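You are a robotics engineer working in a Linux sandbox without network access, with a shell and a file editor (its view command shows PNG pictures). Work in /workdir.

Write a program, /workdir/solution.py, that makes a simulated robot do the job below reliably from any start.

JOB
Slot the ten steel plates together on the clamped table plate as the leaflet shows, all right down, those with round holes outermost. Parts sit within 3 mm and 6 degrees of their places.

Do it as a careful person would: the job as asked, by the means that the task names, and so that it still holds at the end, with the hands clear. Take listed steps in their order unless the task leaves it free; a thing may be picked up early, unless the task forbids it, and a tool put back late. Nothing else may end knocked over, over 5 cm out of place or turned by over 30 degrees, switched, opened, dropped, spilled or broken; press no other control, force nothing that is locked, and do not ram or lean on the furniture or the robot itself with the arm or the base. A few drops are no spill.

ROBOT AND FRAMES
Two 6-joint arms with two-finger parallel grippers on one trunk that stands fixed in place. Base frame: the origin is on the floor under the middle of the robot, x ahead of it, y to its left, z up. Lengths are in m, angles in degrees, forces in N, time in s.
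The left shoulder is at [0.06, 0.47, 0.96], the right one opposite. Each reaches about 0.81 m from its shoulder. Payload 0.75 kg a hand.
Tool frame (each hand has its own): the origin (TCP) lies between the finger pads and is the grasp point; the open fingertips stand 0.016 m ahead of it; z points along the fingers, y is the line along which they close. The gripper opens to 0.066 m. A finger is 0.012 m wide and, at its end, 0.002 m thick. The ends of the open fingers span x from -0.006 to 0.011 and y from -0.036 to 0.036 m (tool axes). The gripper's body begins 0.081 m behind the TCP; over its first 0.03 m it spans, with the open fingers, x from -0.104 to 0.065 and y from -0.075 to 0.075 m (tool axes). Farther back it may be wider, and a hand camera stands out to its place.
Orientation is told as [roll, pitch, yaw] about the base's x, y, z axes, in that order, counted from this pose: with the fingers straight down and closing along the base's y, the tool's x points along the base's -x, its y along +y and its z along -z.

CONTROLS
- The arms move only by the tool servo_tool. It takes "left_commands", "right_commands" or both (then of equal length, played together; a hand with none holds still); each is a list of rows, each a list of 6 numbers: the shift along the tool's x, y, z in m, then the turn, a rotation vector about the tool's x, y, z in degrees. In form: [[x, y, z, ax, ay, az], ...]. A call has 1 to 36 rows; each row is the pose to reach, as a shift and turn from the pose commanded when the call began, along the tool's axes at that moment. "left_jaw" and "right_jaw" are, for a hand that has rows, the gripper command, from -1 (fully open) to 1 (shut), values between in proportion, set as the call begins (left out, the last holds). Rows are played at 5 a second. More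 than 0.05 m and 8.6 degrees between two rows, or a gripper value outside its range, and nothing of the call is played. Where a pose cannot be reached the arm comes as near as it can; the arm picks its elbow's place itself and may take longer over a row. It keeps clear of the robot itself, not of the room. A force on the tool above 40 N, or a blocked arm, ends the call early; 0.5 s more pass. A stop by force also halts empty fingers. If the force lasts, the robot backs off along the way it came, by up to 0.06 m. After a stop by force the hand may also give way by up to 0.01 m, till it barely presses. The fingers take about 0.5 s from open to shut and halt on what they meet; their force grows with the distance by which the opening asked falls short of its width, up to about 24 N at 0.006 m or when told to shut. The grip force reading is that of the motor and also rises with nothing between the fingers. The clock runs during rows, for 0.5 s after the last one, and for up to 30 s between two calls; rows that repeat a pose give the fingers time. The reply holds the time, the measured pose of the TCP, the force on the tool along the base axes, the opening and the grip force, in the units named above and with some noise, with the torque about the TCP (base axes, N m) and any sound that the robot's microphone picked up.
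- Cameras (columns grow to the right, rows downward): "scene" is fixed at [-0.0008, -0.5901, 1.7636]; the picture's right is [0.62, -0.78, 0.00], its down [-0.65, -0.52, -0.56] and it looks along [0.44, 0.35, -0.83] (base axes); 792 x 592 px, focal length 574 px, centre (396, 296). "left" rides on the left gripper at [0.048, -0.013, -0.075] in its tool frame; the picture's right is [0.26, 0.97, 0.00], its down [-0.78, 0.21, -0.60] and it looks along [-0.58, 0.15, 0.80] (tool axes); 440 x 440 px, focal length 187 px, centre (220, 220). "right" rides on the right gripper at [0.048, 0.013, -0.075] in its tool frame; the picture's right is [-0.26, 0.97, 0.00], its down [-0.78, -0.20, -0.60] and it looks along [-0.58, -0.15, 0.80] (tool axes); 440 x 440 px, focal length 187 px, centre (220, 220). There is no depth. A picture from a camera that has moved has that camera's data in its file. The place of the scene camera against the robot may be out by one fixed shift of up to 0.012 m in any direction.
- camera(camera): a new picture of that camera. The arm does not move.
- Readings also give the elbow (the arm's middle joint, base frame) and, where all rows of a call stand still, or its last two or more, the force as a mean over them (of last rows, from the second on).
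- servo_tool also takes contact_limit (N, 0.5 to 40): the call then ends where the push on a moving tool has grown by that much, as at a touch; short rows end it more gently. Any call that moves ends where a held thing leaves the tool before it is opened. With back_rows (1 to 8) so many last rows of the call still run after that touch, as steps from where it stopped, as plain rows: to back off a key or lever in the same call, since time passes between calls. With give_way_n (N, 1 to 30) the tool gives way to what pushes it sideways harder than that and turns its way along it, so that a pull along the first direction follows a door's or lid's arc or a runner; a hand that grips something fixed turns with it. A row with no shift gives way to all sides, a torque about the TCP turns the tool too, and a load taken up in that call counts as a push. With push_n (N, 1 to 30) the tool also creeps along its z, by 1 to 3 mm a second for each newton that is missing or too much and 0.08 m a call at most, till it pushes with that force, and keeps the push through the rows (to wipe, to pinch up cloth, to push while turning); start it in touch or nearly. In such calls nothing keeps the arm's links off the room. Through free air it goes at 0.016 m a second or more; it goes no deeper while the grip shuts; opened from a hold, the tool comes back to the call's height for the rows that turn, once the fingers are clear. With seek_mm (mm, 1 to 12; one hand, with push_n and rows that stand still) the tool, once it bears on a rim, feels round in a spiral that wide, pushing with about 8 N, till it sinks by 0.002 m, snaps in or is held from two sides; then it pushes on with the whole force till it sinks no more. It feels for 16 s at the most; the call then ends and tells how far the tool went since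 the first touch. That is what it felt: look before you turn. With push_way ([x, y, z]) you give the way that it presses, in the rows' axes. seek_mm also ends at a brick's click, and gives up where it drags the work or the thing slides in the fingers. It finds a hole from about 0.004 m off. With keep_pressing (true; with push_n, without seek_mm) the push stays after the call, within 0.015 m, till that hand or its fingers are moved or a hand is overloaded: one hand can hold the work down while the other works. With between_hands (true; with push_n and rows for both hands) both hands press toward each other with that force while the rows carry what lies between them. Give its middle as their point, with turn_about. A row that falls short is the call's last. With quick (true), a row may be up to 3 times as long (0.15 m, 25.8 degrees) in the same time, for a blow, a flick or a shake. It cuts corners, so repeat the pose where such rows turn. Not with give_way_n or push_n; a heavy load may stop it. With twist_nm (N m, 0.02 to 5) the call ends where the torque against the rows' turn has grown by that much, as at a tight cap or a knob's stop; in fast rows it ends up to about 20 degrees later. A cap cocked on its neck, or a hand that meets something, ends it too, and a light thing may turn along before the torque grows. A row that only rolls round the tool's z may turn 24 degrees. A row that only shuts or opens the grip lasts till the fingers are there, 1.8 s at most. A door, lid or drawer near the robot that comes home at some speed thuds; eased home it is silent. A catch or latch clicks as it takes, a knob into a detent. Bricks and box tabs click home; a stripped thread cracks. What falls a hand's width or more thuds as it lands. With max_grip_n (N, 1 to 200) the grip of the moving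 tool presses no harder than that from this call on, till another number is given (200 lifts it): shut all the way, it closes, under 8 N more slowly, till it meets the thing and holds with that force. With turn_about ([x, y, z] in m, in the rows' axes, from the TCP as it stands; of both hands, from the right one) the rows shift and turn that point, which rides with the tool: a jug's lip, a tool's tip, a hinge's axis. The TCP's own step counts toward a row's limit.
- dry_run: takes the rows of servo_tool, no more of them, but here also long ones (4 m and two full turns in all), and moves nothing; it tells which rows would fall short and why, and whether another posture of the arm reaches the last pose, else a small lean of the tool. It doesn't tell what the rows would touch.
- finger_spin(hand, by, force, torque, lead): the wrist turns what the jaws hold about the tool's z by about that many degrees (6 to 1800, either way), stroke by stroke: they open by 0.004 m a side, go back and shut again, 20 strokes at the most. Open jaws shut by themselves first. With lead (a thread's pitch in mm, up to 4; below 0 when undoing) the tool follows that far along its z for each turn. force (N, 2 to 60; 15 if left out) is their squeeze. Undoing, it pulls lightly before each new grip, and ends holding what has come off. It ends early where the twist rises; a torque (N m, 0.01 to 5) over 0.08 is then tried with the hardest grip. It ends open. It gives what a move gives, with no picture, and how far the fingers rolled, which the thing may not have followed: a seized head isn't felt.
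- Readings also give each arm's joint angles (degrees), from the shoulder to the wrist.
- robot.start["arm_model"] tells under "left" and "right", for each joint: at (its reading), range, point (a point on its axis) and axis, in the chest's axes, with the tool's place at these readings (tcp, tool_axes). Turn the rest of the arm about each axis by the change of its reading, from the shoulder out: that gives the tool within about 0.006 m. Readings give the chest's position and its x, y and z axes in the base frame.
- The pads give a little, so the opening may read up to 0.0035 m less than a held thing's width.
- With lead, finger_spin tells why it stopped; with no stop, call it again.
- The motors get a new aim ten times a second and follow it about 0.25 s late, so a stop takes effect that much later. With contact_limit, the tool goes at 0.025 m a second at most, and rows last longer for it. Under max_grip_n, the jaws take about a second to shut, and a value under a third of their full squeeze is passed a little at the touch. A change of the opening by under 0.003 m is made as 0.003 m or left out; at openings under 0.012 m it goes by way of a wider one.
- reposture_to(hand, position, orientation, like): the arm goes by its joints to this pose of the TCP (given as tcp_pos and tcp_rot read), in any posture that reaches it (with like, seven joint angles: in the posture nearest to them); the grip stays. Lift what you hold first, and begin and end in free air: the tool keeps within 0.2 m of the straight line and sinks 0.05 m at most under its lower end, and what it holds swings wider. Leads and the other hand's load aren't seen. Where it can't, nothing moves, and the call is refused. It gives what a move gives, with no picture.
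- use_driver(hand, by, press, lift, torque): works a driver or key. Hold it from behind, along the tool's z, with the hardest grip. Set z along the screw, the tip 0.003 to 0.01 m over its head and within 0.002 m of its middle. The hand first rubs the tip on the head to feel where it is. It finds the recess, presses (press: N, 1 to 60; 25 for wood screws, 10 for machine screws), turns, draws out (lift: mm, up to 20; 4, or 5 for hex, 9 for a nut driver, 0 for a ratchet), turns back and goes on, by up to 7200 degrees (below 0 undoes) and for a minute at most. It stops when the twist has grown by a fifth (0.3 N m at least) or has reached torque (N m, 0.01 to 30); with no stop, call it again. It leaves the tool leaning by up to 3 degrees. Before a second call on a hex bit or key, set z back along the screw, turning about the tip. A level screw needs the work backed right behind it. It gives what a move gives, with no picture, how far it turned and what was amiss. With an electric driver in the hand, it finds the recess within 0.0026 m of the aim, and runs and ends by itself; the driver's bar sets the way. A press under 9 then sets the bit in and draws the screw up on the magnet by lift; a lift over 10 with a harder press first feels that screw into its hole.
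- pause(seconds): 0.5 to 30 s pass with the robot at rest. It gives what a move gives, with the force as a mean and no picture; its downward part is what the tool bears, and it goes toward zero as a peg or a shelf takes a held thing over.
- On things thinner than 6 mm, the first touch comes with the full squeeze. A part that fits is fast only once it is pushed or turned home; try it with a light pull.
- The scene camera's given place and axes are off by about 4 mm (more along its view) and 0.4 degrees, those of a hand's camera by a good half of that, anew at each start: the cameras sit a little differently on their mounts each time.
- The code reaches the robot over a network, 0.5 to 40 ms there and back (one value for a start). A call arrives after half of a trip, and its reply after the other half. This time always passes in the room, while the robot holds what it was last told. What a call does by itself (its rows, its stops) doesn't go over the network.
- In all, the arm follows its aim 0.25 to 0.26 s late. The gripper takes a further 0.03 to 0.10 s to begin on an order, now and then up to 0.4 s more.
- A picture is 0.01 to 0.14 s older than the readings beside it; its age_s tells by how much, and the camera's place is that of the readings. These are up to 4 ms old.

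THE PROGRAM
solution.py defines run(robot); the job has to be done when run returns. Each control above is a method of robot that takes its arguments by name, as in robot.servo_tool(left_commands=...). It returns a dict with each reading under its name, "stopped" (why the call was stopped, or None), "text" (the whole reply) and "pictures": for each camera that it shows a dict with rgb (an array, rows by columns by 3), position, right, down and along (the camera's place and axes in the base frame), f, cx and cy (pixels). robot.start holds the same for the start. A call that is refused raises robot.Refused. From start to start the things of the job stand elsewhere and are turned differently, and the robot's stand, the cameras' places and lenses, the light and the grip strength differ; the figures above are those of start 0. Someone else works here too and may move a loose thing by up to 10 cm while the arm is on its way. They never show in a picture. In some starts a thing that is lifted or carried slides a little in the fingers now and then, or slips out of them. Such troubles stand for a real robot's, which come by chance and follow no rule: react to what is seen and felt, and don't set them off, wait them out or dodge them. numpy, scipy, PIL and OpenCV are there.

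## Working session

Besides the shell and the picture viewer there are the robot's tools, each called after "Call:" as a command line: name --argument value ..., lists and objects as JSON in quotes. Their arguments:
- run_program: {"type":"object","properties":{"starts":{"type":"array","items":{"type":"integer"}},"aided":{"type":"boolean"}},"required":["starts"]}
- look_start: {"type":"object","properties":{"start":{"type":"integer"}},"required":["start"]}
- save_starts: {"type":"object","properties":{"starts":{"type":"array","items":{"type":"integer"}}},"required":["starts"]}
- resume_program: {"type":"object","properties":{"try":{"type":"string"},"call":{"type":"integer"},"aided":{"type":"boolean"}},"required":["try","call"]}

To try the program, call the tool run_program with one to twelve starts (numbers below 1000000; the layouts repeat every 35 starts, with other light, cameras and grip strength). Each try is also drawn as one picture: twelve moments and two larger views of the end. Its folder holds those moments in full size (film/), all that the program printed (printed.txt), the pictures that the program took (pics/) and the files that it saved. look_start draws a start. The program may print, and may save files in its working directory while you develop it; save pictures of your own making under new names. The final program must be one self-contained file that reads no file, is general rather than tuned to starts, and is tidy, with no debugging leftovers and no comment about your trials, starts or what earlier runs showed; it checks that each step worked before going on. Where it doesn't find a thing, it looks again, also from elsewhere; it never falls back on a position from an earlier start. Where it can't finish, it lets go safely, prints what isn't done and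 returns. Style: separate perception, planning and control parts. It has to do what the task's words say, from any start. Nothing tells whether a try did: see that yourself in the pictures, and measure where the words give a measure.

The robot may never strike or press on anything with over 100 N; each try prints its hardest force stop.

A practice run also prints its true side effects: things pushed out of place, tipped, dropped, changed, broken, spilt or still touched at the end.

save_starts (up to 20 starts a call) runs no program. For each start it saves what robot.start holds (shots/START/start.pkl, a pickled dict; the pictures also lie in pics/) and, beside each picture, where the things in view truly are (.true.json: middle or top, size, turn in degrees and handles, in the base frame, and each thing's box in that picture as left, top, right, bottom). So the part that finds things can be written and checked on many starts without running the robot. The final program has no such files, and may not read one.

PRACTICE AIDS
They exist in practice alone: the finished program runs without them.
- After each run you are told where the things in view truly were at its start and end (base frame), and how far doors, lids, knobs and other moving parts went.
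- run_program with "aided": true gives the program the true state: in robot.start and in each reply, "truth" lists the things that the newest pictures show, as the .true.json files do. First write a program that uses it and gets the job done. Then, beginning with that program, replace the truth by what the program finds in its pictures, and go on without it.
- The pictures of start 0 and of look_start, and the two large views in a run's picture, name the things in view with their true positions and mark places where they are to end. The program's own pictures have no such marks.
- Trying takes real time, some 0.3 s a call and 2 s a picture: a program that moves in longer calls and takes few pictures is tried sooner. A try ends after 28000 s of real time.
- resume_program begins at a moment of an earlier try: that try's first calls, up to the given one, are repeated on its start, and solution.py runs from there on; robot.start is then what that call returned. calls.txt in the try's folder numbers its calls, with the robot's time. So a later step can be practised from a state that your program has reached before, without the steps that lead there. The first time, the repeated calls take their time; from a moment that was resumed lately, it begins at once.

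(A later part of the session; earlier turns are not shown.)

View /workdir/v/a.png

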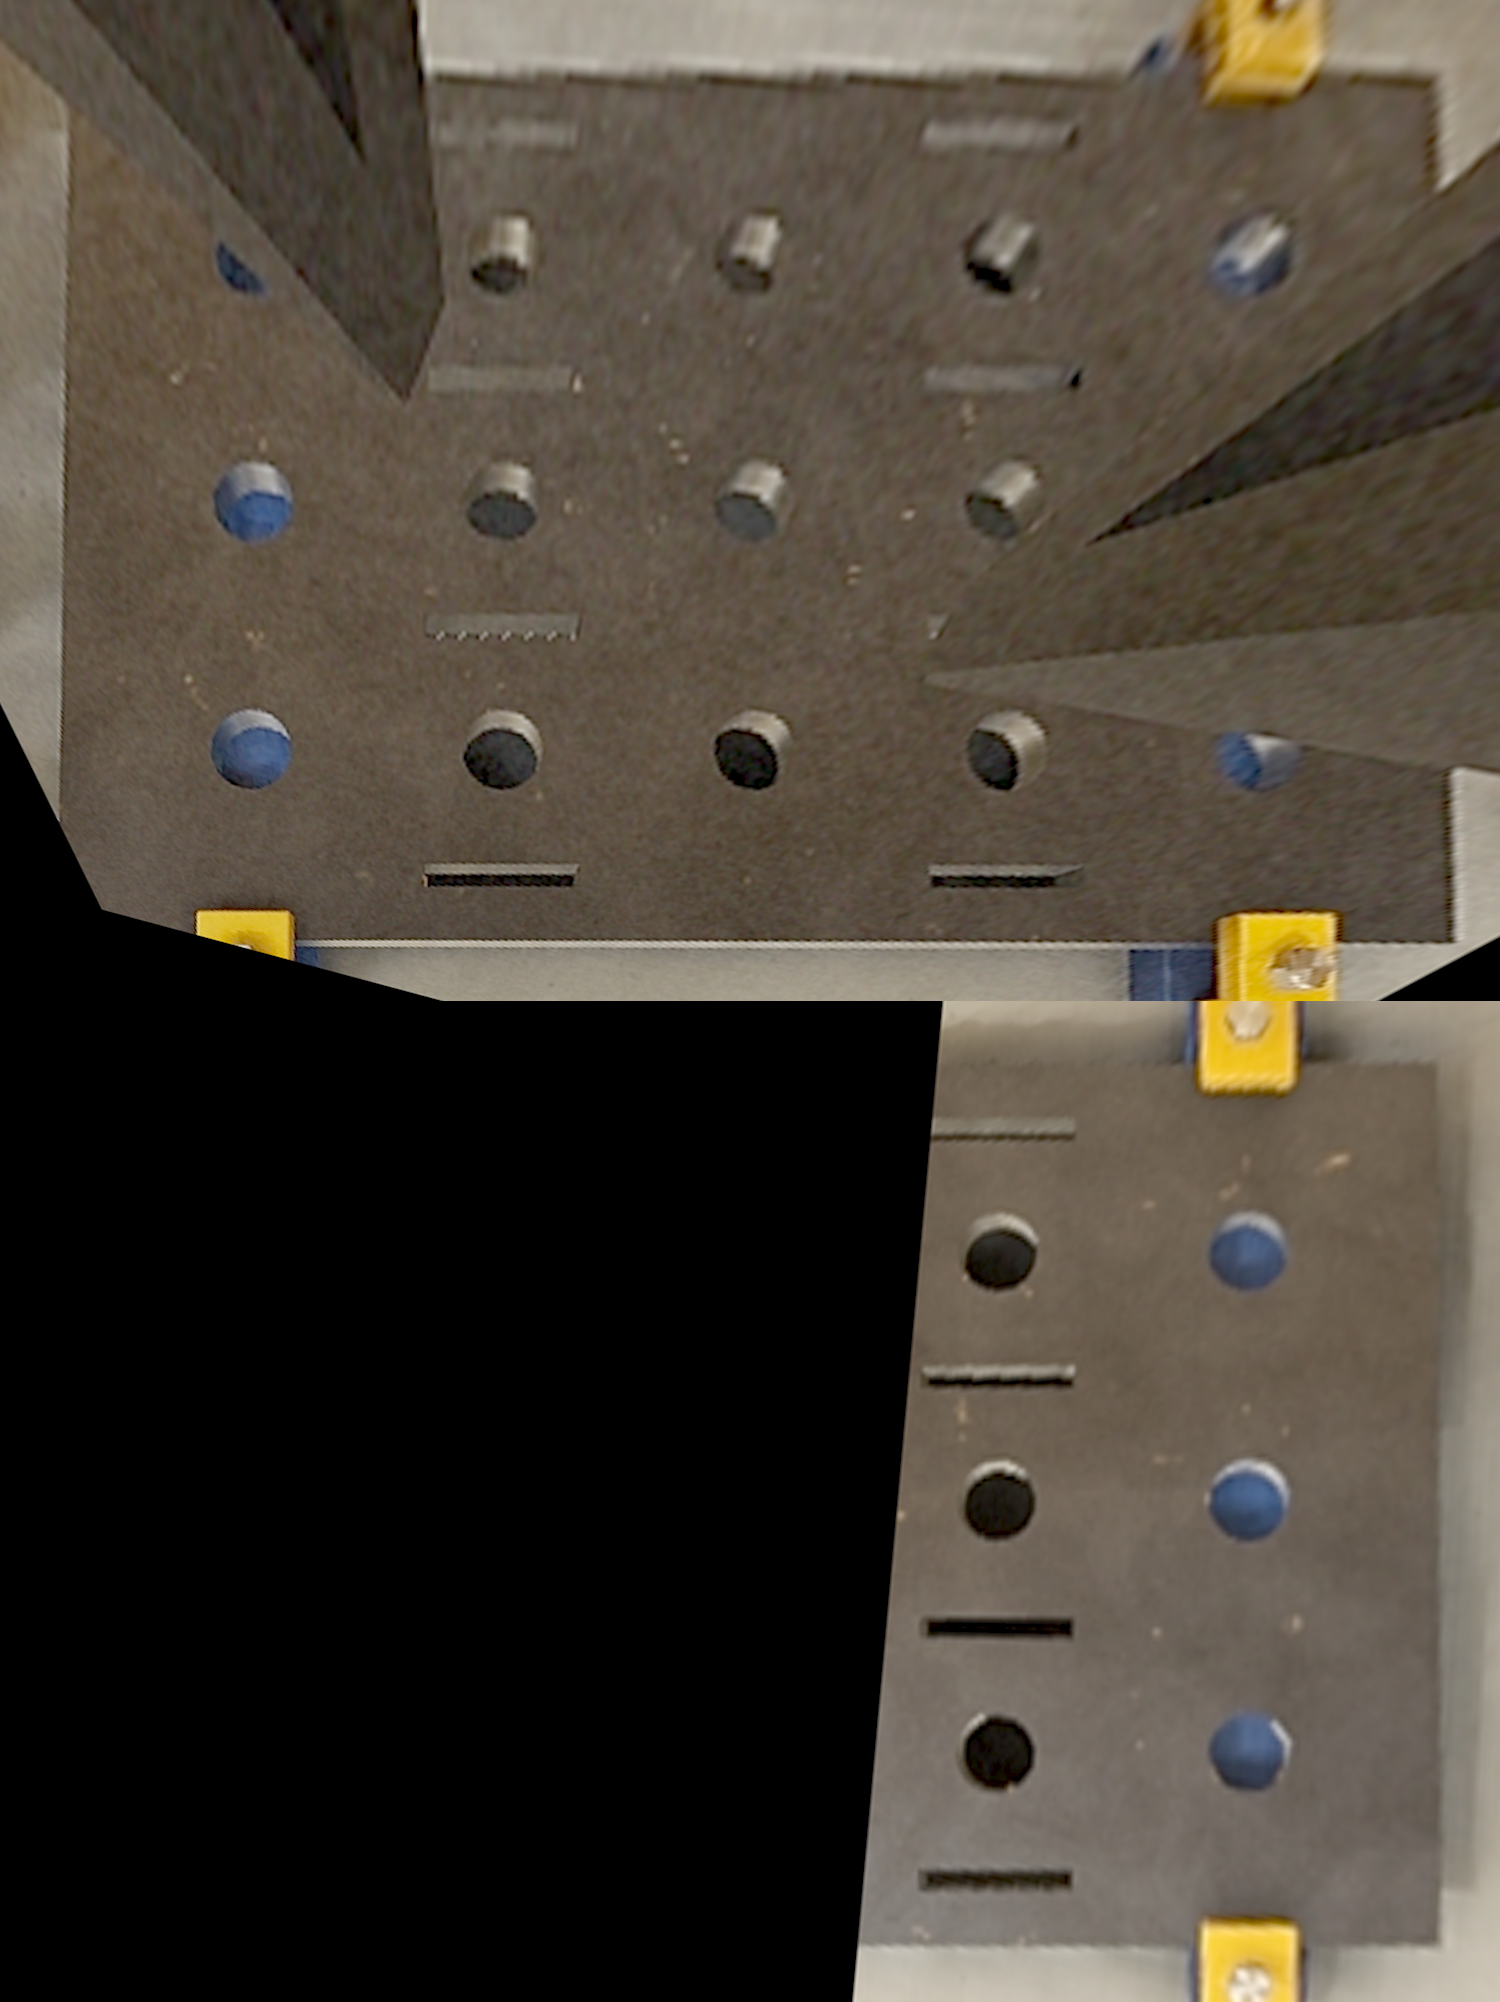

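```bash
cd /workdir; cat > base.py <<'E'
import numpy as np, pickle
from scipy.spatial.transform import Rotation as Rot
R0=np.diag([-1.,1.,-1.])
def rot_of(rpy): return Rot.from_euler('xyz',rpy,degrees=True).as_matrix()@R0
def rpy_of(R): return Rot.from_matrix(R@R0.T).as_euler('xyz',degrees=True)
def Rx(a): return Rot.from_euler('x',a,degrees=True).as_matrix()
def Ry(a): return Rot.from_euler('y',a,degrees=True).as_matrix()
def Rz(a): return Rot.from_euler('z',a,degrees=True).as_matrix()
np.set_printoptions(suppress=True,linewidth=200)
class Kin:
    def __init__(s,m,chest):
        k=[0,1,3,4,5,6]; s.k=k
        s.q0=np.radians(np.array(m['at'])[k]); s.ax=np.array(m['axis'])[k]; s.ax/=np.linalg.norm(s.ax,axis=1)[:,None]
        s.pt=np.array(m['point'])[k]+chest; s.tcp=np.array(m['tcp'])+chest; s.R=Rot.from_matrix(np.array(m['tool_axes']).T).as_matrix()
        s.lim=np.radians(np.array(m['range'])[k])
    def fk(s,q):
        R=np.eye(3); t=np.zeros(3); A=[];P=[]
        for i in range(6):
            A.append(R@s.ax[i]); P.append(R@s.pt[i]+t)
            Q=Rot.from_rotvec(s.ax[i]*(q[i]-s.q0[i])).as_matrix()
            t=t+R@(s.pt[i]-Q@s.pt[i]); R=R@Q
        p=R@s.tcp+t; A=np.array(A)
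        return p,R@s.R,np.vstack([np.cross(A,p-np.array(P)).T,A.T])
    def ik(s,p,R,q):
        q=np.array(q,float)
        for _ in range(60):
            a,Q,J=s.fk(q); e=np.r_[p-a,Rot.from_matrix(R@Q.T).as_rotvec()]
            if np.abs(e).max()<1e-6: break
            d=np.linalg.solve(J.T@J+1e-5*np.eye(6),J.T@e); q+=d*min(1,0.3/np.abs(d).max())
        return q
class Rig:
    def __init__(s,robot):
        s.r=robot; s.last=robot.start; s.log=[]
        s.cmd={h:s.read(h) for h in ('left','right')}
        s.kin={h:Kin(robot.start['arm_model'][h],np.array(robot.start['chest position'])) for h in ('left','right')} if 'arm_model' in robot.start else None
    def read(s,h): return np.array(s.last[h+'_tcp_pos']),rot_of(s.last[h+'_tcp_rot'])
    def q(s,h): return np.radians(np.array(s.last[h+'_joint angles'])[[0,1,3,4,5,6]])
    def rows(s,h,p,R,step=0.03,ang=7.,n=None):
        p0,Rc=s.cmd[h]
        d=Rc.T@(np.asarray(p)-p0); w=Rot.from_matrix(Rc.T@R).as_rotvec(degrees=True)
        n=n or max(1,int(np.ceil(max(np.linalg.norm(d)/step,np.linalg.norm(w)/ang))))
        return [list(map(float,np.r_[d,w]*(i+1)/n)) for i in range(n)]
    def note(s,h,tag=''):
        p,R=s.cmd[h]; q,Q=s.read(h)
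        qm=s.kin[h].ik(q,Q,s.q(h)); qc=s.kin[h].ik(p,R,qm)
        print(tag,h[0],s.last['time_s'],'c',np.round(p,4),'e',((q-p)*1000).round(1),Rot.from_matrix(Q@R.T).as_rotvec(degrees=True).round(1),'dq',np.degrees(qm-qc).round(2),'q',np.degrees(qm).round(1),'F',s.last[h+'_wrist_force'],'w',s.last[h+'_width'],s.last['stopped'] or '')
        s.log.append((tag,h,dict(cmd=s.cmd[h],**{k:v for k,v in s.last.items() if k!='pictures'})))
    def move(s,h,p,R,jaw=None,step=0.03,ang=7.,hold=1,tag='',**kw):
        rows=s.rows(h,p,R,step,ang); rows+=[rows[-1]]*hold
        a={h+'_commands':rows}
        if jaw is not None: a[h+'_jaw']=jaw
        s.last=s.r.servo_tool(**a,**kw); s.cmd[h]=(np.array(p,float),R); s.note(h,tag)
        return s.last
    def goto(s,h,p,R,tag='goto',**kw):
        s.last=s.r.reposture_to(hand=h,position=list(map(float,p)),orientation=list(map(float,rpy_of(R))),**kw); s.cmd[h]=(np.array(p,float),R); s.note(h,tag)
    def pause(s,h,t): s.last=s.r.pause(seconds=t); s.note(h,'pause')
    def shot(s,c,tag=''):
        r=s.r.camera(camera=c); s.log.append((tag,c,dict(r,state={k:v for k,v in s.last.items() if k!='pictures'}))); return r
    def save(s): pickle.dump(s.log,open('log.pkl','wb'))
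E
cat > exp2.py <<'E'
def run(robot):
    g=Rig(robot)
    g.goto('right',[0.35,-0.3,1.0],R0)
    g.goto('left',[0.40,0.2,0.95],R0)
    print(g.last['text'])
    g.pause('left',1); g.pause('left',3)
    R=Rx(-40)@Rz(90)@R0
    p=np.array([0.505,0.02,0.87])
    g.goto('left',p,R)
    g.pause('left',1); g.pause('left',3); g.pause('left',10); g.shot('left'); g.shot('scene')
    for ax in (2,0,1):
        for d in [-1]*5+[1]*10+[-1]*5:
            p=p.copy(); p[ax]+=d*0.004
            g.move('left',p,R,hold=4,tag='ax%d'%ax)
        g.pause('left',5)
    g.shot('left')
    g.save()
E
cat base.py exp2.py > solution.py
```

```text
(no output)
```

Call:
run_program --starts '[2]' --aided true

```text
start 2: the program ran to its end; ended at 132 s after 74 calls; force stops 0; side effects: none; picture: runs/005_start2/film.png
truly, at the start (base frame, m): long holed plate middle [0.606, 0.31, 0.77], turned -90.0 degrees; long plain rib middle [0.502, 0.31, 0.77], turned -90.0 degrees; long plain rib middle [0.658, 0.31, 0.77], turned -90.0 degrees; long holed plate middle [0.554, 0.31, 0.77], turned -90.0 degrees; short holed plate middle [0.58, -0.277, 0.773], turned 0.0 degrees; short plain rib middle [0.58, -0.185, 0.773], turned 0.0 degrees; short plain rib middle [0.58, -0.231, 0.773], turned 0.0 degrees; short plain rib middle [0.58, -0.323, 0.773], turned 0.0 degrees; short plain rib middle [0.58, -0.415, 0.773], turned 0.0 degrees; short holed plate middle [0.58, -0.369, 0.773], turned 0.0 degrees
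truly, at the end (base frame, m): long holed plate middle [0.606, 0.31, 0.77], turned -90.0 degrees; long plain rib middle [0.502, 0.31, 0.77], turned -90.0 degrees; long plain rib middle [0.658, 0.31, 0.77], turned -90.0 degrees; long holed plate middle [0.554, 0.31, 0.77], turned -90.0 degrees; short holed plate middle [0.58, -0.277, 0.773], turned 0.0 degrees; short plain rib middle [0.58, -0.185, 0.773], turned 0.0 degrees; short plain rib middle [0.58, -0.231, 0.773], turned 0.0 degrees; short plain rib middle [0.58, -0.323, 0.773], turned 0.0 degrees; short plain rib middle [0.58, -0.415, 0.773], turned 0.0 degrees; short holed plate middle [0.58, -0.369, 0.773], turned 0.0 degrees; table top leaflet middle [0.823, -0.084, 0.873], turned -92.0 degrees
.21  2.22 -0.18 -0.21  0.32  0.19] q [ 36.7  51.7  57.3  39.5  54.3 108.1] F [11.2, -8.1, -0.4] w 0.0661 
ax1 l 110.2 c [0.505 0.016 0.87 ] e [ -5.9   1.8 -29.6] [ 1.9  2.3 -0.3] dq [ 0.21  2.75 -0.19 -0.33  0.33  0.25] q [ 36.4  51.6  58.4  39.8  54.1 107.4] F [13.8, -10.5, -3.0] w 0.0661 
ax1 l 111.7 c [0.505 0.02  0.87 ] e [ -6.4   2.1 -31.1] [ 2.   2.5 -0.3] dq [ 0.2   2.89 -0.17 -0.32  0.4   0.31] q [ 36.1  51.2  59.5  40.1  53.9 106.8] F [15.0, -11.0, -3.9] w 0.0661 
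ax1 l 113.2 c [0.505 0.024 0.87 ] e [ -6.    2.3 -31. ] [ 2.   2.5 -0.4] dq [ 0.15  2.98 -0.34 -0.36  0.54  0.25] q [ 35.7  50.7  60.4  40.4  53.9 106. ] F [13.8, -11.1, -3.3] w 0.0661 
ax1 l 114.7 c [0.505 0.028 0.87 ] e [ -6.6   2.3 -30.6] [ 1.9  2.5 -0.4] dq [ 0.17  2.82 -0.04 -0.21  0.39  0.09] q [ 35.3  50.   61.7  40.8  53.6 105.1] F [14.3, -10.5, -2.8] w 0.0661 
ax1 l 116.2 c [0.505 0.032 0.87 ] e [ -6.2   1.7 -30.9] [ 1.9  2.5 -0.4] dq [ 0.2   3.   -0.31 -0.28  0.44  0.2 ] q [ 35.   49.7  62.4  41.1  53.5 104.5] F [14.6, -10.1, -3.3] w 0.0661 
ax1 l 117.8 c [0.505 0.036 0.87 ] e [ -6.1   2.4 -30.6] [ 1.9  2.5 -0.4] dq [ 0.14  2.91 -0.17 -0.27  0.43  0.11] q [ 34.6  49.1  63.5  41.4  53.4 103.8] F [12.7, -8.4, -3.5] w 0.0661 
ax1 l 119.3 c [0.505 0.04  0.87 ] e [ -5.7   3.3 -29.9] [ 1.8  2.5 -0.4] dq [ 0.01  2.8  -0.03 -0.15  0.46 -0.08] q [ 34.1  48.5  64.6  41.8  53.3 102.9] F [13.7, -9.4, -3.0] w 0.0661 
ax1 l 120.8 c [0.505 0.036 0.87 ] e [ -5.9   7.1 -29.9] [ 1.8  2.7 -0.1] dq [-0.3   2.26  1.01  0.17  0.23 -0.47] q [ 34.2  48.4  64.7  41.8  53.2 103.2] F [-3.7, 2.4, -3.3] w 0.0661 
ax1 l 122.3 c [0.505 0.032 0.87 ] e [ -4.5   5.1 -23.4] [ 1.5  2.  -0. ] dq [-0.16  1.76  0.74 -0.03  0.13 -0.16] q [ 34.7  48.4  63.5  41.3  53.2 104.2] F [-6.7, 4.9, -1.1] w 0.0661 
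ax1 l 123.9 c [0.505 0.028 0.87 ] e [ -3.    4.6 -17.5] [1.1 1.6 0. ] dq [-0.21  1.23  0.7   0.06  0.09 -0.19] q [ 35.   48.4  62.4  41.1  53.3 104.8] F [-9.1, 7.8, -0.9] w 0.0661 
ax1 l 125.4 c [0.505 0.024 0.87 ] e [ -2.    3.6 -11.6] [0.8 1.  0.1] dq [-0.16  0.7   0.65 -0.02 -0.01 -0.11] q [ 35.4  48.4  61.4  40.7  53.4 105.6] F [-12.8, 9.3, 1.2] w 0.0661 
ax1 l 126.9 c [0.505 0.02  0.87 ] e [ -1.4   4.4 -10.9] [0.8 0.9 0. ] dq [-0.25  0.61  0.67 -0.04  0.07 -0.21] q [ 35.6  48.9  60.3  40.4  53.6 106.2] F [-13.3, 9.7, 0.4] w 0.0661 
pause l 132.4 c [0.505 0.02  0.87 ] e [ -1.4   4.3 -10.9] [0.8 0.9 0. ] dq [-0.25  0.62  0.64 -0.05  0.07 -0.2 ] q [ 35.6  48.9  60.3  40.4  53.6 106.3] F [-12.1, 9.4, 1.1] w 0.0661
```

```bash
cd /workdir; grep -E "^(goto|pause|ax)" runs/005_start2/printed.txt | cut -c1-175 | sed 's/  */ /g' | awk '{print}' | sed 's/ w 0.066.*//' | head -56
```

```text
goto r 1.2 c [ 0.35 -0.3 1. ] e [ 1. 1.9 -9.5] [-1. 1.4 0.1] dq [ 0.28 1.83 -0.25 -0.15 0.13 0.2 ] q [ 30.7 -1.3 105.1 -0.1 78. 30.5] F [7.5, 5.1, 2.7]
goto l 2.3 c [0.4 0.2 0.95] e [-1.4 -1. -0.6] [ 0.2 0.3 -0.1] dq [ 0.2 0.18 -0.14 0.03 0.33 0.1 ] q [38.7 17.3 88.2 0.1 75. 38.5] F [2.4, -1.7, 4.4]
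pause l 3.8 c [0.4 0.2 0.95] e [-1.1 -1. -1.3] [ 0.2 0.2 -0.1] dq [ 0.21 0.2 -0.05 -0.03 0.13 0.12] q [38.7 17.3 88.3 -0. 74.8 38.5] F [1.9, -1.8, 4.5]
pause l 7.3 c [0.4 0.2 0.95] e [-1.1 -0.9 -1.3] [ 0.2 0.2 -0.1] dq [ 0.2 0.19 -0.03 -0.03 0.12 0.11] q [38.7 17.3 88.3 -0. 74.8 38.5] F [1.8, -1.6, 5.5]
goto l 8.9 c [0.505 0.02 0.87 ] e [ -5.6 3.2 -10.6] [ 1.3 0.7 -0.7] dq [ 0.17 0.23 1.12 -0.61 0.16 -0.28] q [ 36. 48.5 60.8 39.8 53.7 106.2] F [-11.9, 7.7, 2.1] w 
pause l 10.4 c [0.505 0.02 0.87 ] e [ -4.2 2. -10.5] [ 1. 0.8 -0.3] dq [ 0.14 0.49 0.73 -0.35 0.04 -0.07] q [ 36. 48.8 60.4 40.1 53.6 106.4] F [-13.2, 8.4, 1.2] 
pause l 13.9 c [0.505 0.02 0.87 ] e [ -4.2 2. -10.5] [ 1. 0.8 -0.3] dq [ 0.14 0.49 0.73 -0.35 0.04 -0.07] q [ 36. 48.8 60.4 40.1 53.6 106.4] F [-14.1, 8.6, 1.0] 
pause l 24.5 c [0.505 0.02 0.87 ] e [ -4.1 2. -10.5] [ 1. 0.8 -0.3] dq [ 0.14 0.51 0.69 -0.36 0.06 -0.06] q [ 36. 48.8 60.3 40.1 53.6 106.4] F [-13.3, 7.9, 1.1] 
ax2 l 26.0 c [0.505 0.02 0.866] e [-4.2 2.9 -9.5] [ 1. 1.1 -0.4] dq [ 0.01 0.48 0.54 -0.32 0.53 0.06] q [ 35.9 49.1 60.4 40.3 53.7 106.1] F [-7.8, 5.6, 1.7] w 0.06
ax2 l 27.6 c [0.505 0.02 0.862] e [-3.6 2.3 -8.4] [ 0.8 0.9 -0.4] dq [ 0.01 0.47 0.43 -0.2 0.44 -0.03] q [ 35.9 49.4 60.5 40.7 53.2 105.6] F [-5.0, 3.9, 2.2] w 0.06
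ax2 l 29.1 c [0.505 0.02 0.858] e [-3. 1.7 -7.8] [ 0.7 0.8 -0.3] dq [ 0.02 0.54 0.22 -0.19 0.41 0.05] q [ 35.9 49.8 60.4 41. 52.8 105.3] F [-3.2, 2.4, 2.4] w 0.06
ax2 l 30.6 c [0.505 0.02 0.854] e [-2.8 1.6 -8.1] [ 0.8 0.9 -0.3] dq [ 0.03 0.67 -0.02 -0.36 0.55 0.29] q [ 35.9 50.2 60.4 41.1 52.6 105.1] F [-3.9, 3.8, 2.6] w 0.06
ax2 l 32.1 c [0.505 0.02 0.85 ] e [-1.7 1. -5.2] [ 0.5 0.6 -0.3] dq [-0.01 0.52 -0.19 -0.22 0.53 0.11] q [ 35.8 50.4 60.3 41.5 52.2 104.5] F [2.9, -1.6, 3.4] w 0.06
ax2 l 33.6 c [0.505 0.02 0.854] e [-1.7 1. -9.2] [ 0.5 0.7 -0.2] dq [-0.01 0.85 -0.01 0.03 0.12 -0.15] q [ 35.8 50.4 60.4 41.5 52.1 104.6] F [-0.5, 0.5, 0.7] w 0.06
ax2 l 35.2 c [0.505 0.02 0.858] e [ -2.8 1.2 -13.6] [ 0.7 0.9 -0.2] dq [ 0.05 1.13 0.25 0.11 -0.1 -0.28] q [ 35.9 50.4 60.5 41.3 52.3 104.9] F [0.4, -0.7, 0.5] w 0
ax2 l 36.7 c [0.505 0.02 0.862] e [ -3.9 2.6 -18.5] [ 1.1 1.5 -0.2] dq [-0. 1.51 0.34 0.03 0.11 -0.2 ] q [ 35.8 50.4 60.4 40.9 52.9 105.4] F [-6.9, 4.7, -0.8] w 
ax2 l 38.2 c [0.505 0.02 0.866] e [ -5.1 3.2 -23.2] [ 1.4 1.8 -0.2] dq [ 0.04 1.78 0.64 0.03 -0.06 -0.21] q [ 35.9 50.4 60.5 40.7 53.1 105.8] F [-6.5, 4.3, -2.4] w 
ax2 l 39.7 c [0.505 0.02 0.87 ] e [ -6.1 3.7 -27.6] [ 1.6 2.1 -0.2] dq [ 0.04 2.09 0.85 0.14 -0.14 -0.38] q [ 35.9 50.4 60.5 40.6 53.4 106.1] F [-4.8, 3.1, -2.1] w 
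ax2 l 41.3 c [0.505 0.02 0.874] e [ -5.9 3.8 -29.5] [ 1.8 2.4 -0.2] dq [ 0.02 2.42 0.52 -0.01 0.13 -0.07] q [ 35.9 50.4 60. 40.2 54.1 106.8] F [-5.9, 4.1, -3.2] w 
ax2 l 42.8 c [0.505 0.02 0.878] e [ -6.4 4.3 -33. ] [ 2. 2.6 -0.2] dq [ 0.02 2.64 0.71 0.01 0. -0.2 ] q [ 35.9 50.3 59.9 39.9 54.3 107.1] F [-4.5, 2.4, -4.8] w 
ax2 l 44.3 c [0.505 0.02 0.882] e [ -6.5 4.3 -36. ] [ 2. 2.8 -0.2] dq [ 0.01 2.96 0.65 0.09 0. -0.23] q [ 35.9 50.4 59.6 39.8 54.8 107.5] F [-2.8, 1.2, -4.9] w 
ax2 l 45.8 c [0.505 0.02 0.886] e [ -5.8 3.7 -35. ] [ 2. 2.8 -0.2] dq [ 0.02 3.04 0.3 -0.04 0.21 -0.01] q [ 35.9 50.2 59. 39.4 55.4 108.1] F [1.2, -0.5, -4.4] w 
ax2 l 47.4 c [0.505 0.02 0.89 ] e [ -6. 3.8 -36.1] [ 2.1 2.9 -0.1] dq [ 0.04 3.07 0.42 -0.07 0.15 0.03] q [ 35.9 49.9 58.8 39.1 55.7 108.6] F [-1.4, 1.7, -4.9] w 
ax2 l 48.9 c [0.505 0.02 0.886] e [ -6. 3.8 -32.1] [ 2.1 2.9 -0.1] dq [ 0.04 2.8 0.14 -0.31 0.58 0.45] q [ 35.9 49.9 58.8 39.1 55.7 108.6] F [1.9, -1.6, -3.4] w 
ax2 l 50.4 c [0.505 0.02 0.882] e [ -4.8 3. -27.5] [ 1.9 2.4 -0.3] dq [ 0.04 2.52 -0.14 -0.37 0.61 0.29] q [ 35.9 49.9 58.8 39.3 55.4 108. ] F [5.5, -4.3, -2.1] w 
ax2 l 51.9 c [0.505 0.02 0.878] e [ -3.4 2.3 -23.1] [ 1.5 2. -0.3] dq [-0.01 2.27 -0.38 -0.25 0.59 0.19] q [ 35.8 49.9 58.8 39.7 54.9 107.5] F [9.1, -6.4, -0.8] w 
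ax2 l 53.4 c [0.505 0.02 0.874] e [ -3.4 2.1 -20.7] [ 1.4 1.7 -0.3] dq [ 0.02 1.99 -0.28 -0.3 0.52 0.18] q [ 35.9 50. 59.2 39.9 54.5 107.1] F [10.4, -7.7, -0.5] w
ax2 l 55.0 c [0.505 0.02 0.87 ] e [ -2.5 1.5 -15.9] [ 1.1 1.3 -0.3] dq [ 0.02 1.61 -0.38 -0.3 0.51 0.19] q [ 35.9 49.9 59.3 40.1 54. 106.6] F [4.6, -3.2, 1.3] w 0
pause l 60.5 c [0.505 0.02 0.87 ] e [ -2.5 1.5 -15.9] [ 1.1 1.3 -0.3] dq [ 0.02 1.61 -0.38 -0.3 0.51 0.19] q [ 35.9 49.9 59.3 40.1 54. 106.6] F [5.4, -2.7, -0.4] 
ax0 l 62.0 c [0.501 0.02 0.87 ] e [ -1.5 3.5 -23.3] [ 1.5 1.8 -0.1] dq [-0.17 2.37 -0.52 -0.34 0.47 0.22] q [ 35.9 49.9 60.6 40.4 53.3 106.3] F [11.6, -7.4, -1.9] w
ax0 l 63.5 c [0.497 0.02 0.87 ] e [ -3.4 4.6 -31.5] [ 2. 2.4 -0.1] dq [-0.15 3.02 -0.27 -0.31 0.38 0.18] q [ 36.2 49.8 62.3 40.7 52.6 106. ] F [14.8, -9.9, -4.6] w
ax0 l 65.1 c [0.493 0.02 0.87 ] e [ -3.6 4.4 -30.9] [ 2. 2.4 -0.2] dq [-0.13 3. -0.33 -0.32 0.49 0.17] q [ 36.5 49.1 63.6 40.9 52. 105.6] F [12.7, -7.9, -3.3] w
ax0 l 66.6 c [0.489 0.02 0.87 ] e [ -3.6 4.2 -30.6] [ 1.9 2.4 -0.2] dq [-0.14 2.99 -0.3 -0.18 0.45 0.06] q [ 36.7 48.4 65. 41.4 51.4 105.2] F [13.9, -9.1, -3.1] w
ax0 l 68.1 c [0.485 0.02 0.87 ] e [ -3.8 4.2 -30.8] [ 1.9 2.4 -0.2] dq [-0.13 2.99 -0.21 -0.13 0.39 0. ] q [ 37. 47.7 66.4 41.7 50.7 104.8] F [12.7, -9.8, -3.2] w
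ax0 l 69.6 c [0.489 0.02 0.87 ] e [ -7.8 4.1 -30.8] [ 1.9 2.4 -0.2] dq [ 0.14 2.32 1.07 0.15 -0.23 -0.28] q [ 37. 47.7 66.3 41.7 50.7 104.9] F [-2.5, 1.3, -3.9] w 
ax0 l 71.1 c [0.493 0.02 0.87 ] e [ -6. 2.4 -21.6] [ 1.4 1.8 -0.3] dq [ 0.15 1.64 0.64 -0.01 0.04 -0.1 ] q [ 36.7 47.7 64.6 41.3 51.6 105.3] F [-7.3, 5.5, -1.6] w 
ax0 l 72.7 c [0.497 0.02 0.87 ] e [ -6. 2.2 -15.9] [ 1.1 1.4 -0.3] dq [ 0.16 0.95 0.92 0.04 0.03 -0.24] q [ 36.5 47.7 63.5 41. 52.2 105.5] F [-10.5, 6.8, -0.4] w
ax0 l 74.2 c [0.501 0.02 0.87 ] e [-4.9 1.1 -9.8] [ 0.7 0.9 -0.3] dq [ 0.18 0.43 0.84 0.06 -0.04 -0.17] q [ 36.3 48. 62. 40.8 52.8 105.9] F [-13.5, 9.7, 1.2] w 0.0
ax0 l 75.7 c [0.505 0.02 0.87 ] e [ -4.7 1.8 -10.2] [ 0.7 0.9 -0.3] dq [ 0.11 0.39 1. 0.12 -0.08 -0.32] q [ 36. 48.7 60.7 40.5 53.5 106.1] F [-14.0, 8.8, 1.0] w 
ax0 l 77.2 c [0.509 0.02 0.87 ] e [ -5.1 1.6 -10. ] [ 0.7 0.9 -0.2] dq [ 0.16 0.26 1.2 0.11 -0.23 -0.24] q [ 35.8 49.3 59.3 40.2 54. 106.6] F [-14.1, 8.7, 0.1] w 
ax0 l 78.8 c [0.513 0.02 0.87 ] e [ -4.2 2.1 -10. ] [ 0.7 0.9 -0.3] dq [ 0.05 0.39 0.94 0.09 -0. -0.32] q [ 35.4 50.3 57.5 39.9 55. 106.9] F [-14.5, 8.7, 0.8] w 
ax0 l 80.3 c [0.517 0.02 0.87 ] e [ -4.6 1.6 -10.4] [ 0.7 1. -0.3] dq [ 0.09 0.47 0.86 0.11 0.06 -0.3 ] q [ 35.2 51.2 55.8 39.7 55.8 107.3] F [-14.4, 10.3, 0.3] w
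ax0 l 81.8 c [0.521 0.02 0.87 ] e [ -4.6 1.7 -10.1] [ 0.7 0.9 -0.3] dq [ 0.1 0.33 1.06 0.09 -0.09 -0.31] q [ 35. 51.9 54.3 39.3 56.4 107.7] F [-15.9, 9.6, 0.4] w 
ax0 l 83.3 c [0.525 0.02 0.87 ] e [ -5.1 1.9 -11.5] [ 0.7 1. -0.3] dq [ 0.09 0.35 1.3 0.22 -0.18 -0.53] q [ 34.8 52.8 52.8 39.2 57.1 107.9] F [-16.2, 9.9, 0.2] w 
ax0 l 84.8 c [0.521 0.02 0.87 ] e [ -2. 2.9 -15.5] [ 1. 1.2 -0.2] dq [-0.12 1.37 -0.02 -0.14 0.37 -0.1 ] q [ 34.8 53. 53.3 39.1 56.9 107.9] F [8.1, -5.0, 2.0] w 0
ax0 l 86.4 c [0.517 0.02 0.87 ] e [ -3.2 4.3 -24.7] [ 1.5 2. -0.1] dq [-0.16 2.12 0.17 -0.11 0.25 -0.07] q [ 35. 52.8 55.1 39.4 56. 107.5] F [12.4, -8.7, -1.2] w
ax0 l 87.9 c [0.513 0.02 0.87 ] e [ -3.7 5. -31.5] [ 1.9 2.5 -0.1] dq [-0.2 2.92 -0.16 -0.17 0.46 0.03] q [ 35.2 52.8 56.4 39.7 55.4 107.2] F [15.0, -9.4, -2.5] w
ax0 l 89.4 c [0.509 0.02 0.87 ] e [ -3.9 5.2 -32.3] [ 2. 2.5 -0. ] dq [-0.17 2.91 0.01 -0.23 0.29 0.09] q [ 35.4 52. 58.2 39.9 54.5 106.9] F [15.5, -10.5, -3.8] 
ax0 l 90.9 c [0.505 0.02 0.87 ] e [ -3.8 5.2 -32.1] [ 2. 2.5 -0.1] dq [-0.19 2.96 -0.11 -0.23 0.41 0.03] q [ 35.7 51.2 59.5 40.2 54. 106.5] F [14.2, -10.3, -3.5] 
pause l 96.5 c [0.505 0.02 0.87 ] e [ -3.8 5.2 -32.1] [ 2. 2.5 -0.1] dq [-0.19 2.96 -0.11 -0.23 0.41 0.03] q [ 35.7 51.2 59.5 40.2 54. 106.5] F [14.1, -9.4, -3.5]
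ax1 l 98.0 c [0.505 0.016 0.87 ] e [ -5.9 7.3 -32.1] [ 1.9 2.8 -0.1] dq [-0.28 2.38 1.03 0.15 0.22 -0.38] q [ 35.9 51.2 59.6 40.2 54. 106.8] F [-3.5, 3.4, -4.1] w 
ax1 l 99.5 c [0.505 0.012 0.87 ] e [ -3.5 5.2 -24.1] [1.5 2. 0. ] dq [-0.21 1.84 0.62 0.02 0.1 -0.18] q [ 36.3 51.3 58.1 39.8 54. 107.7] F [-8.2, 6.6, -2.2] w 0.0
ax1 l 101.0 c [0.505 0.008 0.87 ] e [ -2.8 4.9 -18.3] [1.1 1.5 0.1] dq [-0.22 1.15 0.96 0.18 -0.13 -0.34] q [ 36.6 51.2 57.3 39.6 54. 108.3] F [-10.4, 7.9, -1.6] w 0
ax1 l 102.5 c [0.505 0.004 0.87 ] e [ -1.8 3.9 -11.4] [0.8 0.9 0. ] dq [-0.18 0.58 0.79 0.03 -0.04 -0.23] q [ 37. 51.2 55.9 39.1 54.4 109.2] F [-9.1, 7.1, 0.2] w 0.0
ax1 l 104.1 c [0.505 0. 0.87 ] e [ -2.3 4. -10.6] [0.8 0.9 0. ] dq [-0.16 0.39 1.01 0.04 -0.07 -0.23] q [ 37.3 51.7 54.9 38.7 54.6 109.9] F [-13.4, 11.2, 0.3] w 0
ax1 l 105.6 c [0.505 0.004 0.87 ] e [ -1.4 0.6 -10.5] [ 0.8 0.8 -0. ] dq [ 0.08 1.06 -0.32 -0.35 0.22 0.36] q [ 37.3 51.7 54.8 38.7 54.6 109.8] F [-2.5, 1.7, 1.2] w 
```

```bash
cd /workdir; cat > exp3.py <<'E'
def run(robot):
    g=Rig(robot)
    rng=np.random.default_rng(0)
    g.goto('right',[0.35,-0.4,1.0],R0)
    g.goto('left',[0.35,0.4,1.0],R0)
    for h,sg in (('left',1),('right',-1)):
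        for p,R in [([0.35,0.4*sg,0.95],R0),([0.50,0.33*sg,0.92],Rx(-35*sg)@Rz(-90*sg)@R0),([0.62,0.33*sg,0.90],Rx(-35*sg)@Rz(-90*sg)@R0),([0.54,0.05*sg,0.90],Rx(-40*sg)@Rz(-90*sg)@R0),([0.56,0.08*sg,0.90],Ry(-35)@R0),([0.40,0.05*sg,0.95],Rx(-40*sg)@Rz(-90*sg)@R0)]:
            g.goto(h,p,R)
            q=g.kin[h].ik(np.array(p),R,g.q(h))
            amp=np.radians([1.5,2.5,1.5,1.5,1.5,1.5])
            for k,s in enumerate((1,-1,1,-1)):
                pp,RR,_=g.kin[h].fk(q+s*amp*np.array([1,1,-1 if k<2 else 1,1,1,1]))
                g.move(h,pp,RR,step=0.006,hold=3,tag='hys')
                if k<2 and h=='left' and p[0]==0.54: g.shot(h,'hys')
        g.goto(h,[0.35,0.4*sg,1.0],R0)
    # finger pictures against the wall
    for h,sg in (('left',1),('right',-1)):
        g.goto(h,[0.5,0.45*sg,1.1],Ry(-60)@R0)
        for j in (-1,-0.5,0,0.4,0.7,1,-1):
            g.move(h,*g.cmd[h],jaw=j,hold=5,tag='jaw'); g.shot(h,'jaw')
        g.goto(h,[0.35,0.4*sg,1.0],R0)
    # left gripper seen by the right camera
    g.goto('right',[0.38,-0.13,1.0],Rz(90)@Ry(-50)@R0)
    for yaw in (0,-90,90):
        g.goto('left',[0.38,0.12,0.95],Rz(yaw)@R0)
        g.move('left',*g.cmd['left'],jaw=0.85,hold=5); g.shot('right','body'); g.shot('scene','body')
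    g.save()
E
cat base.py exp3.py > solution.py
```

```text
(no output)
```

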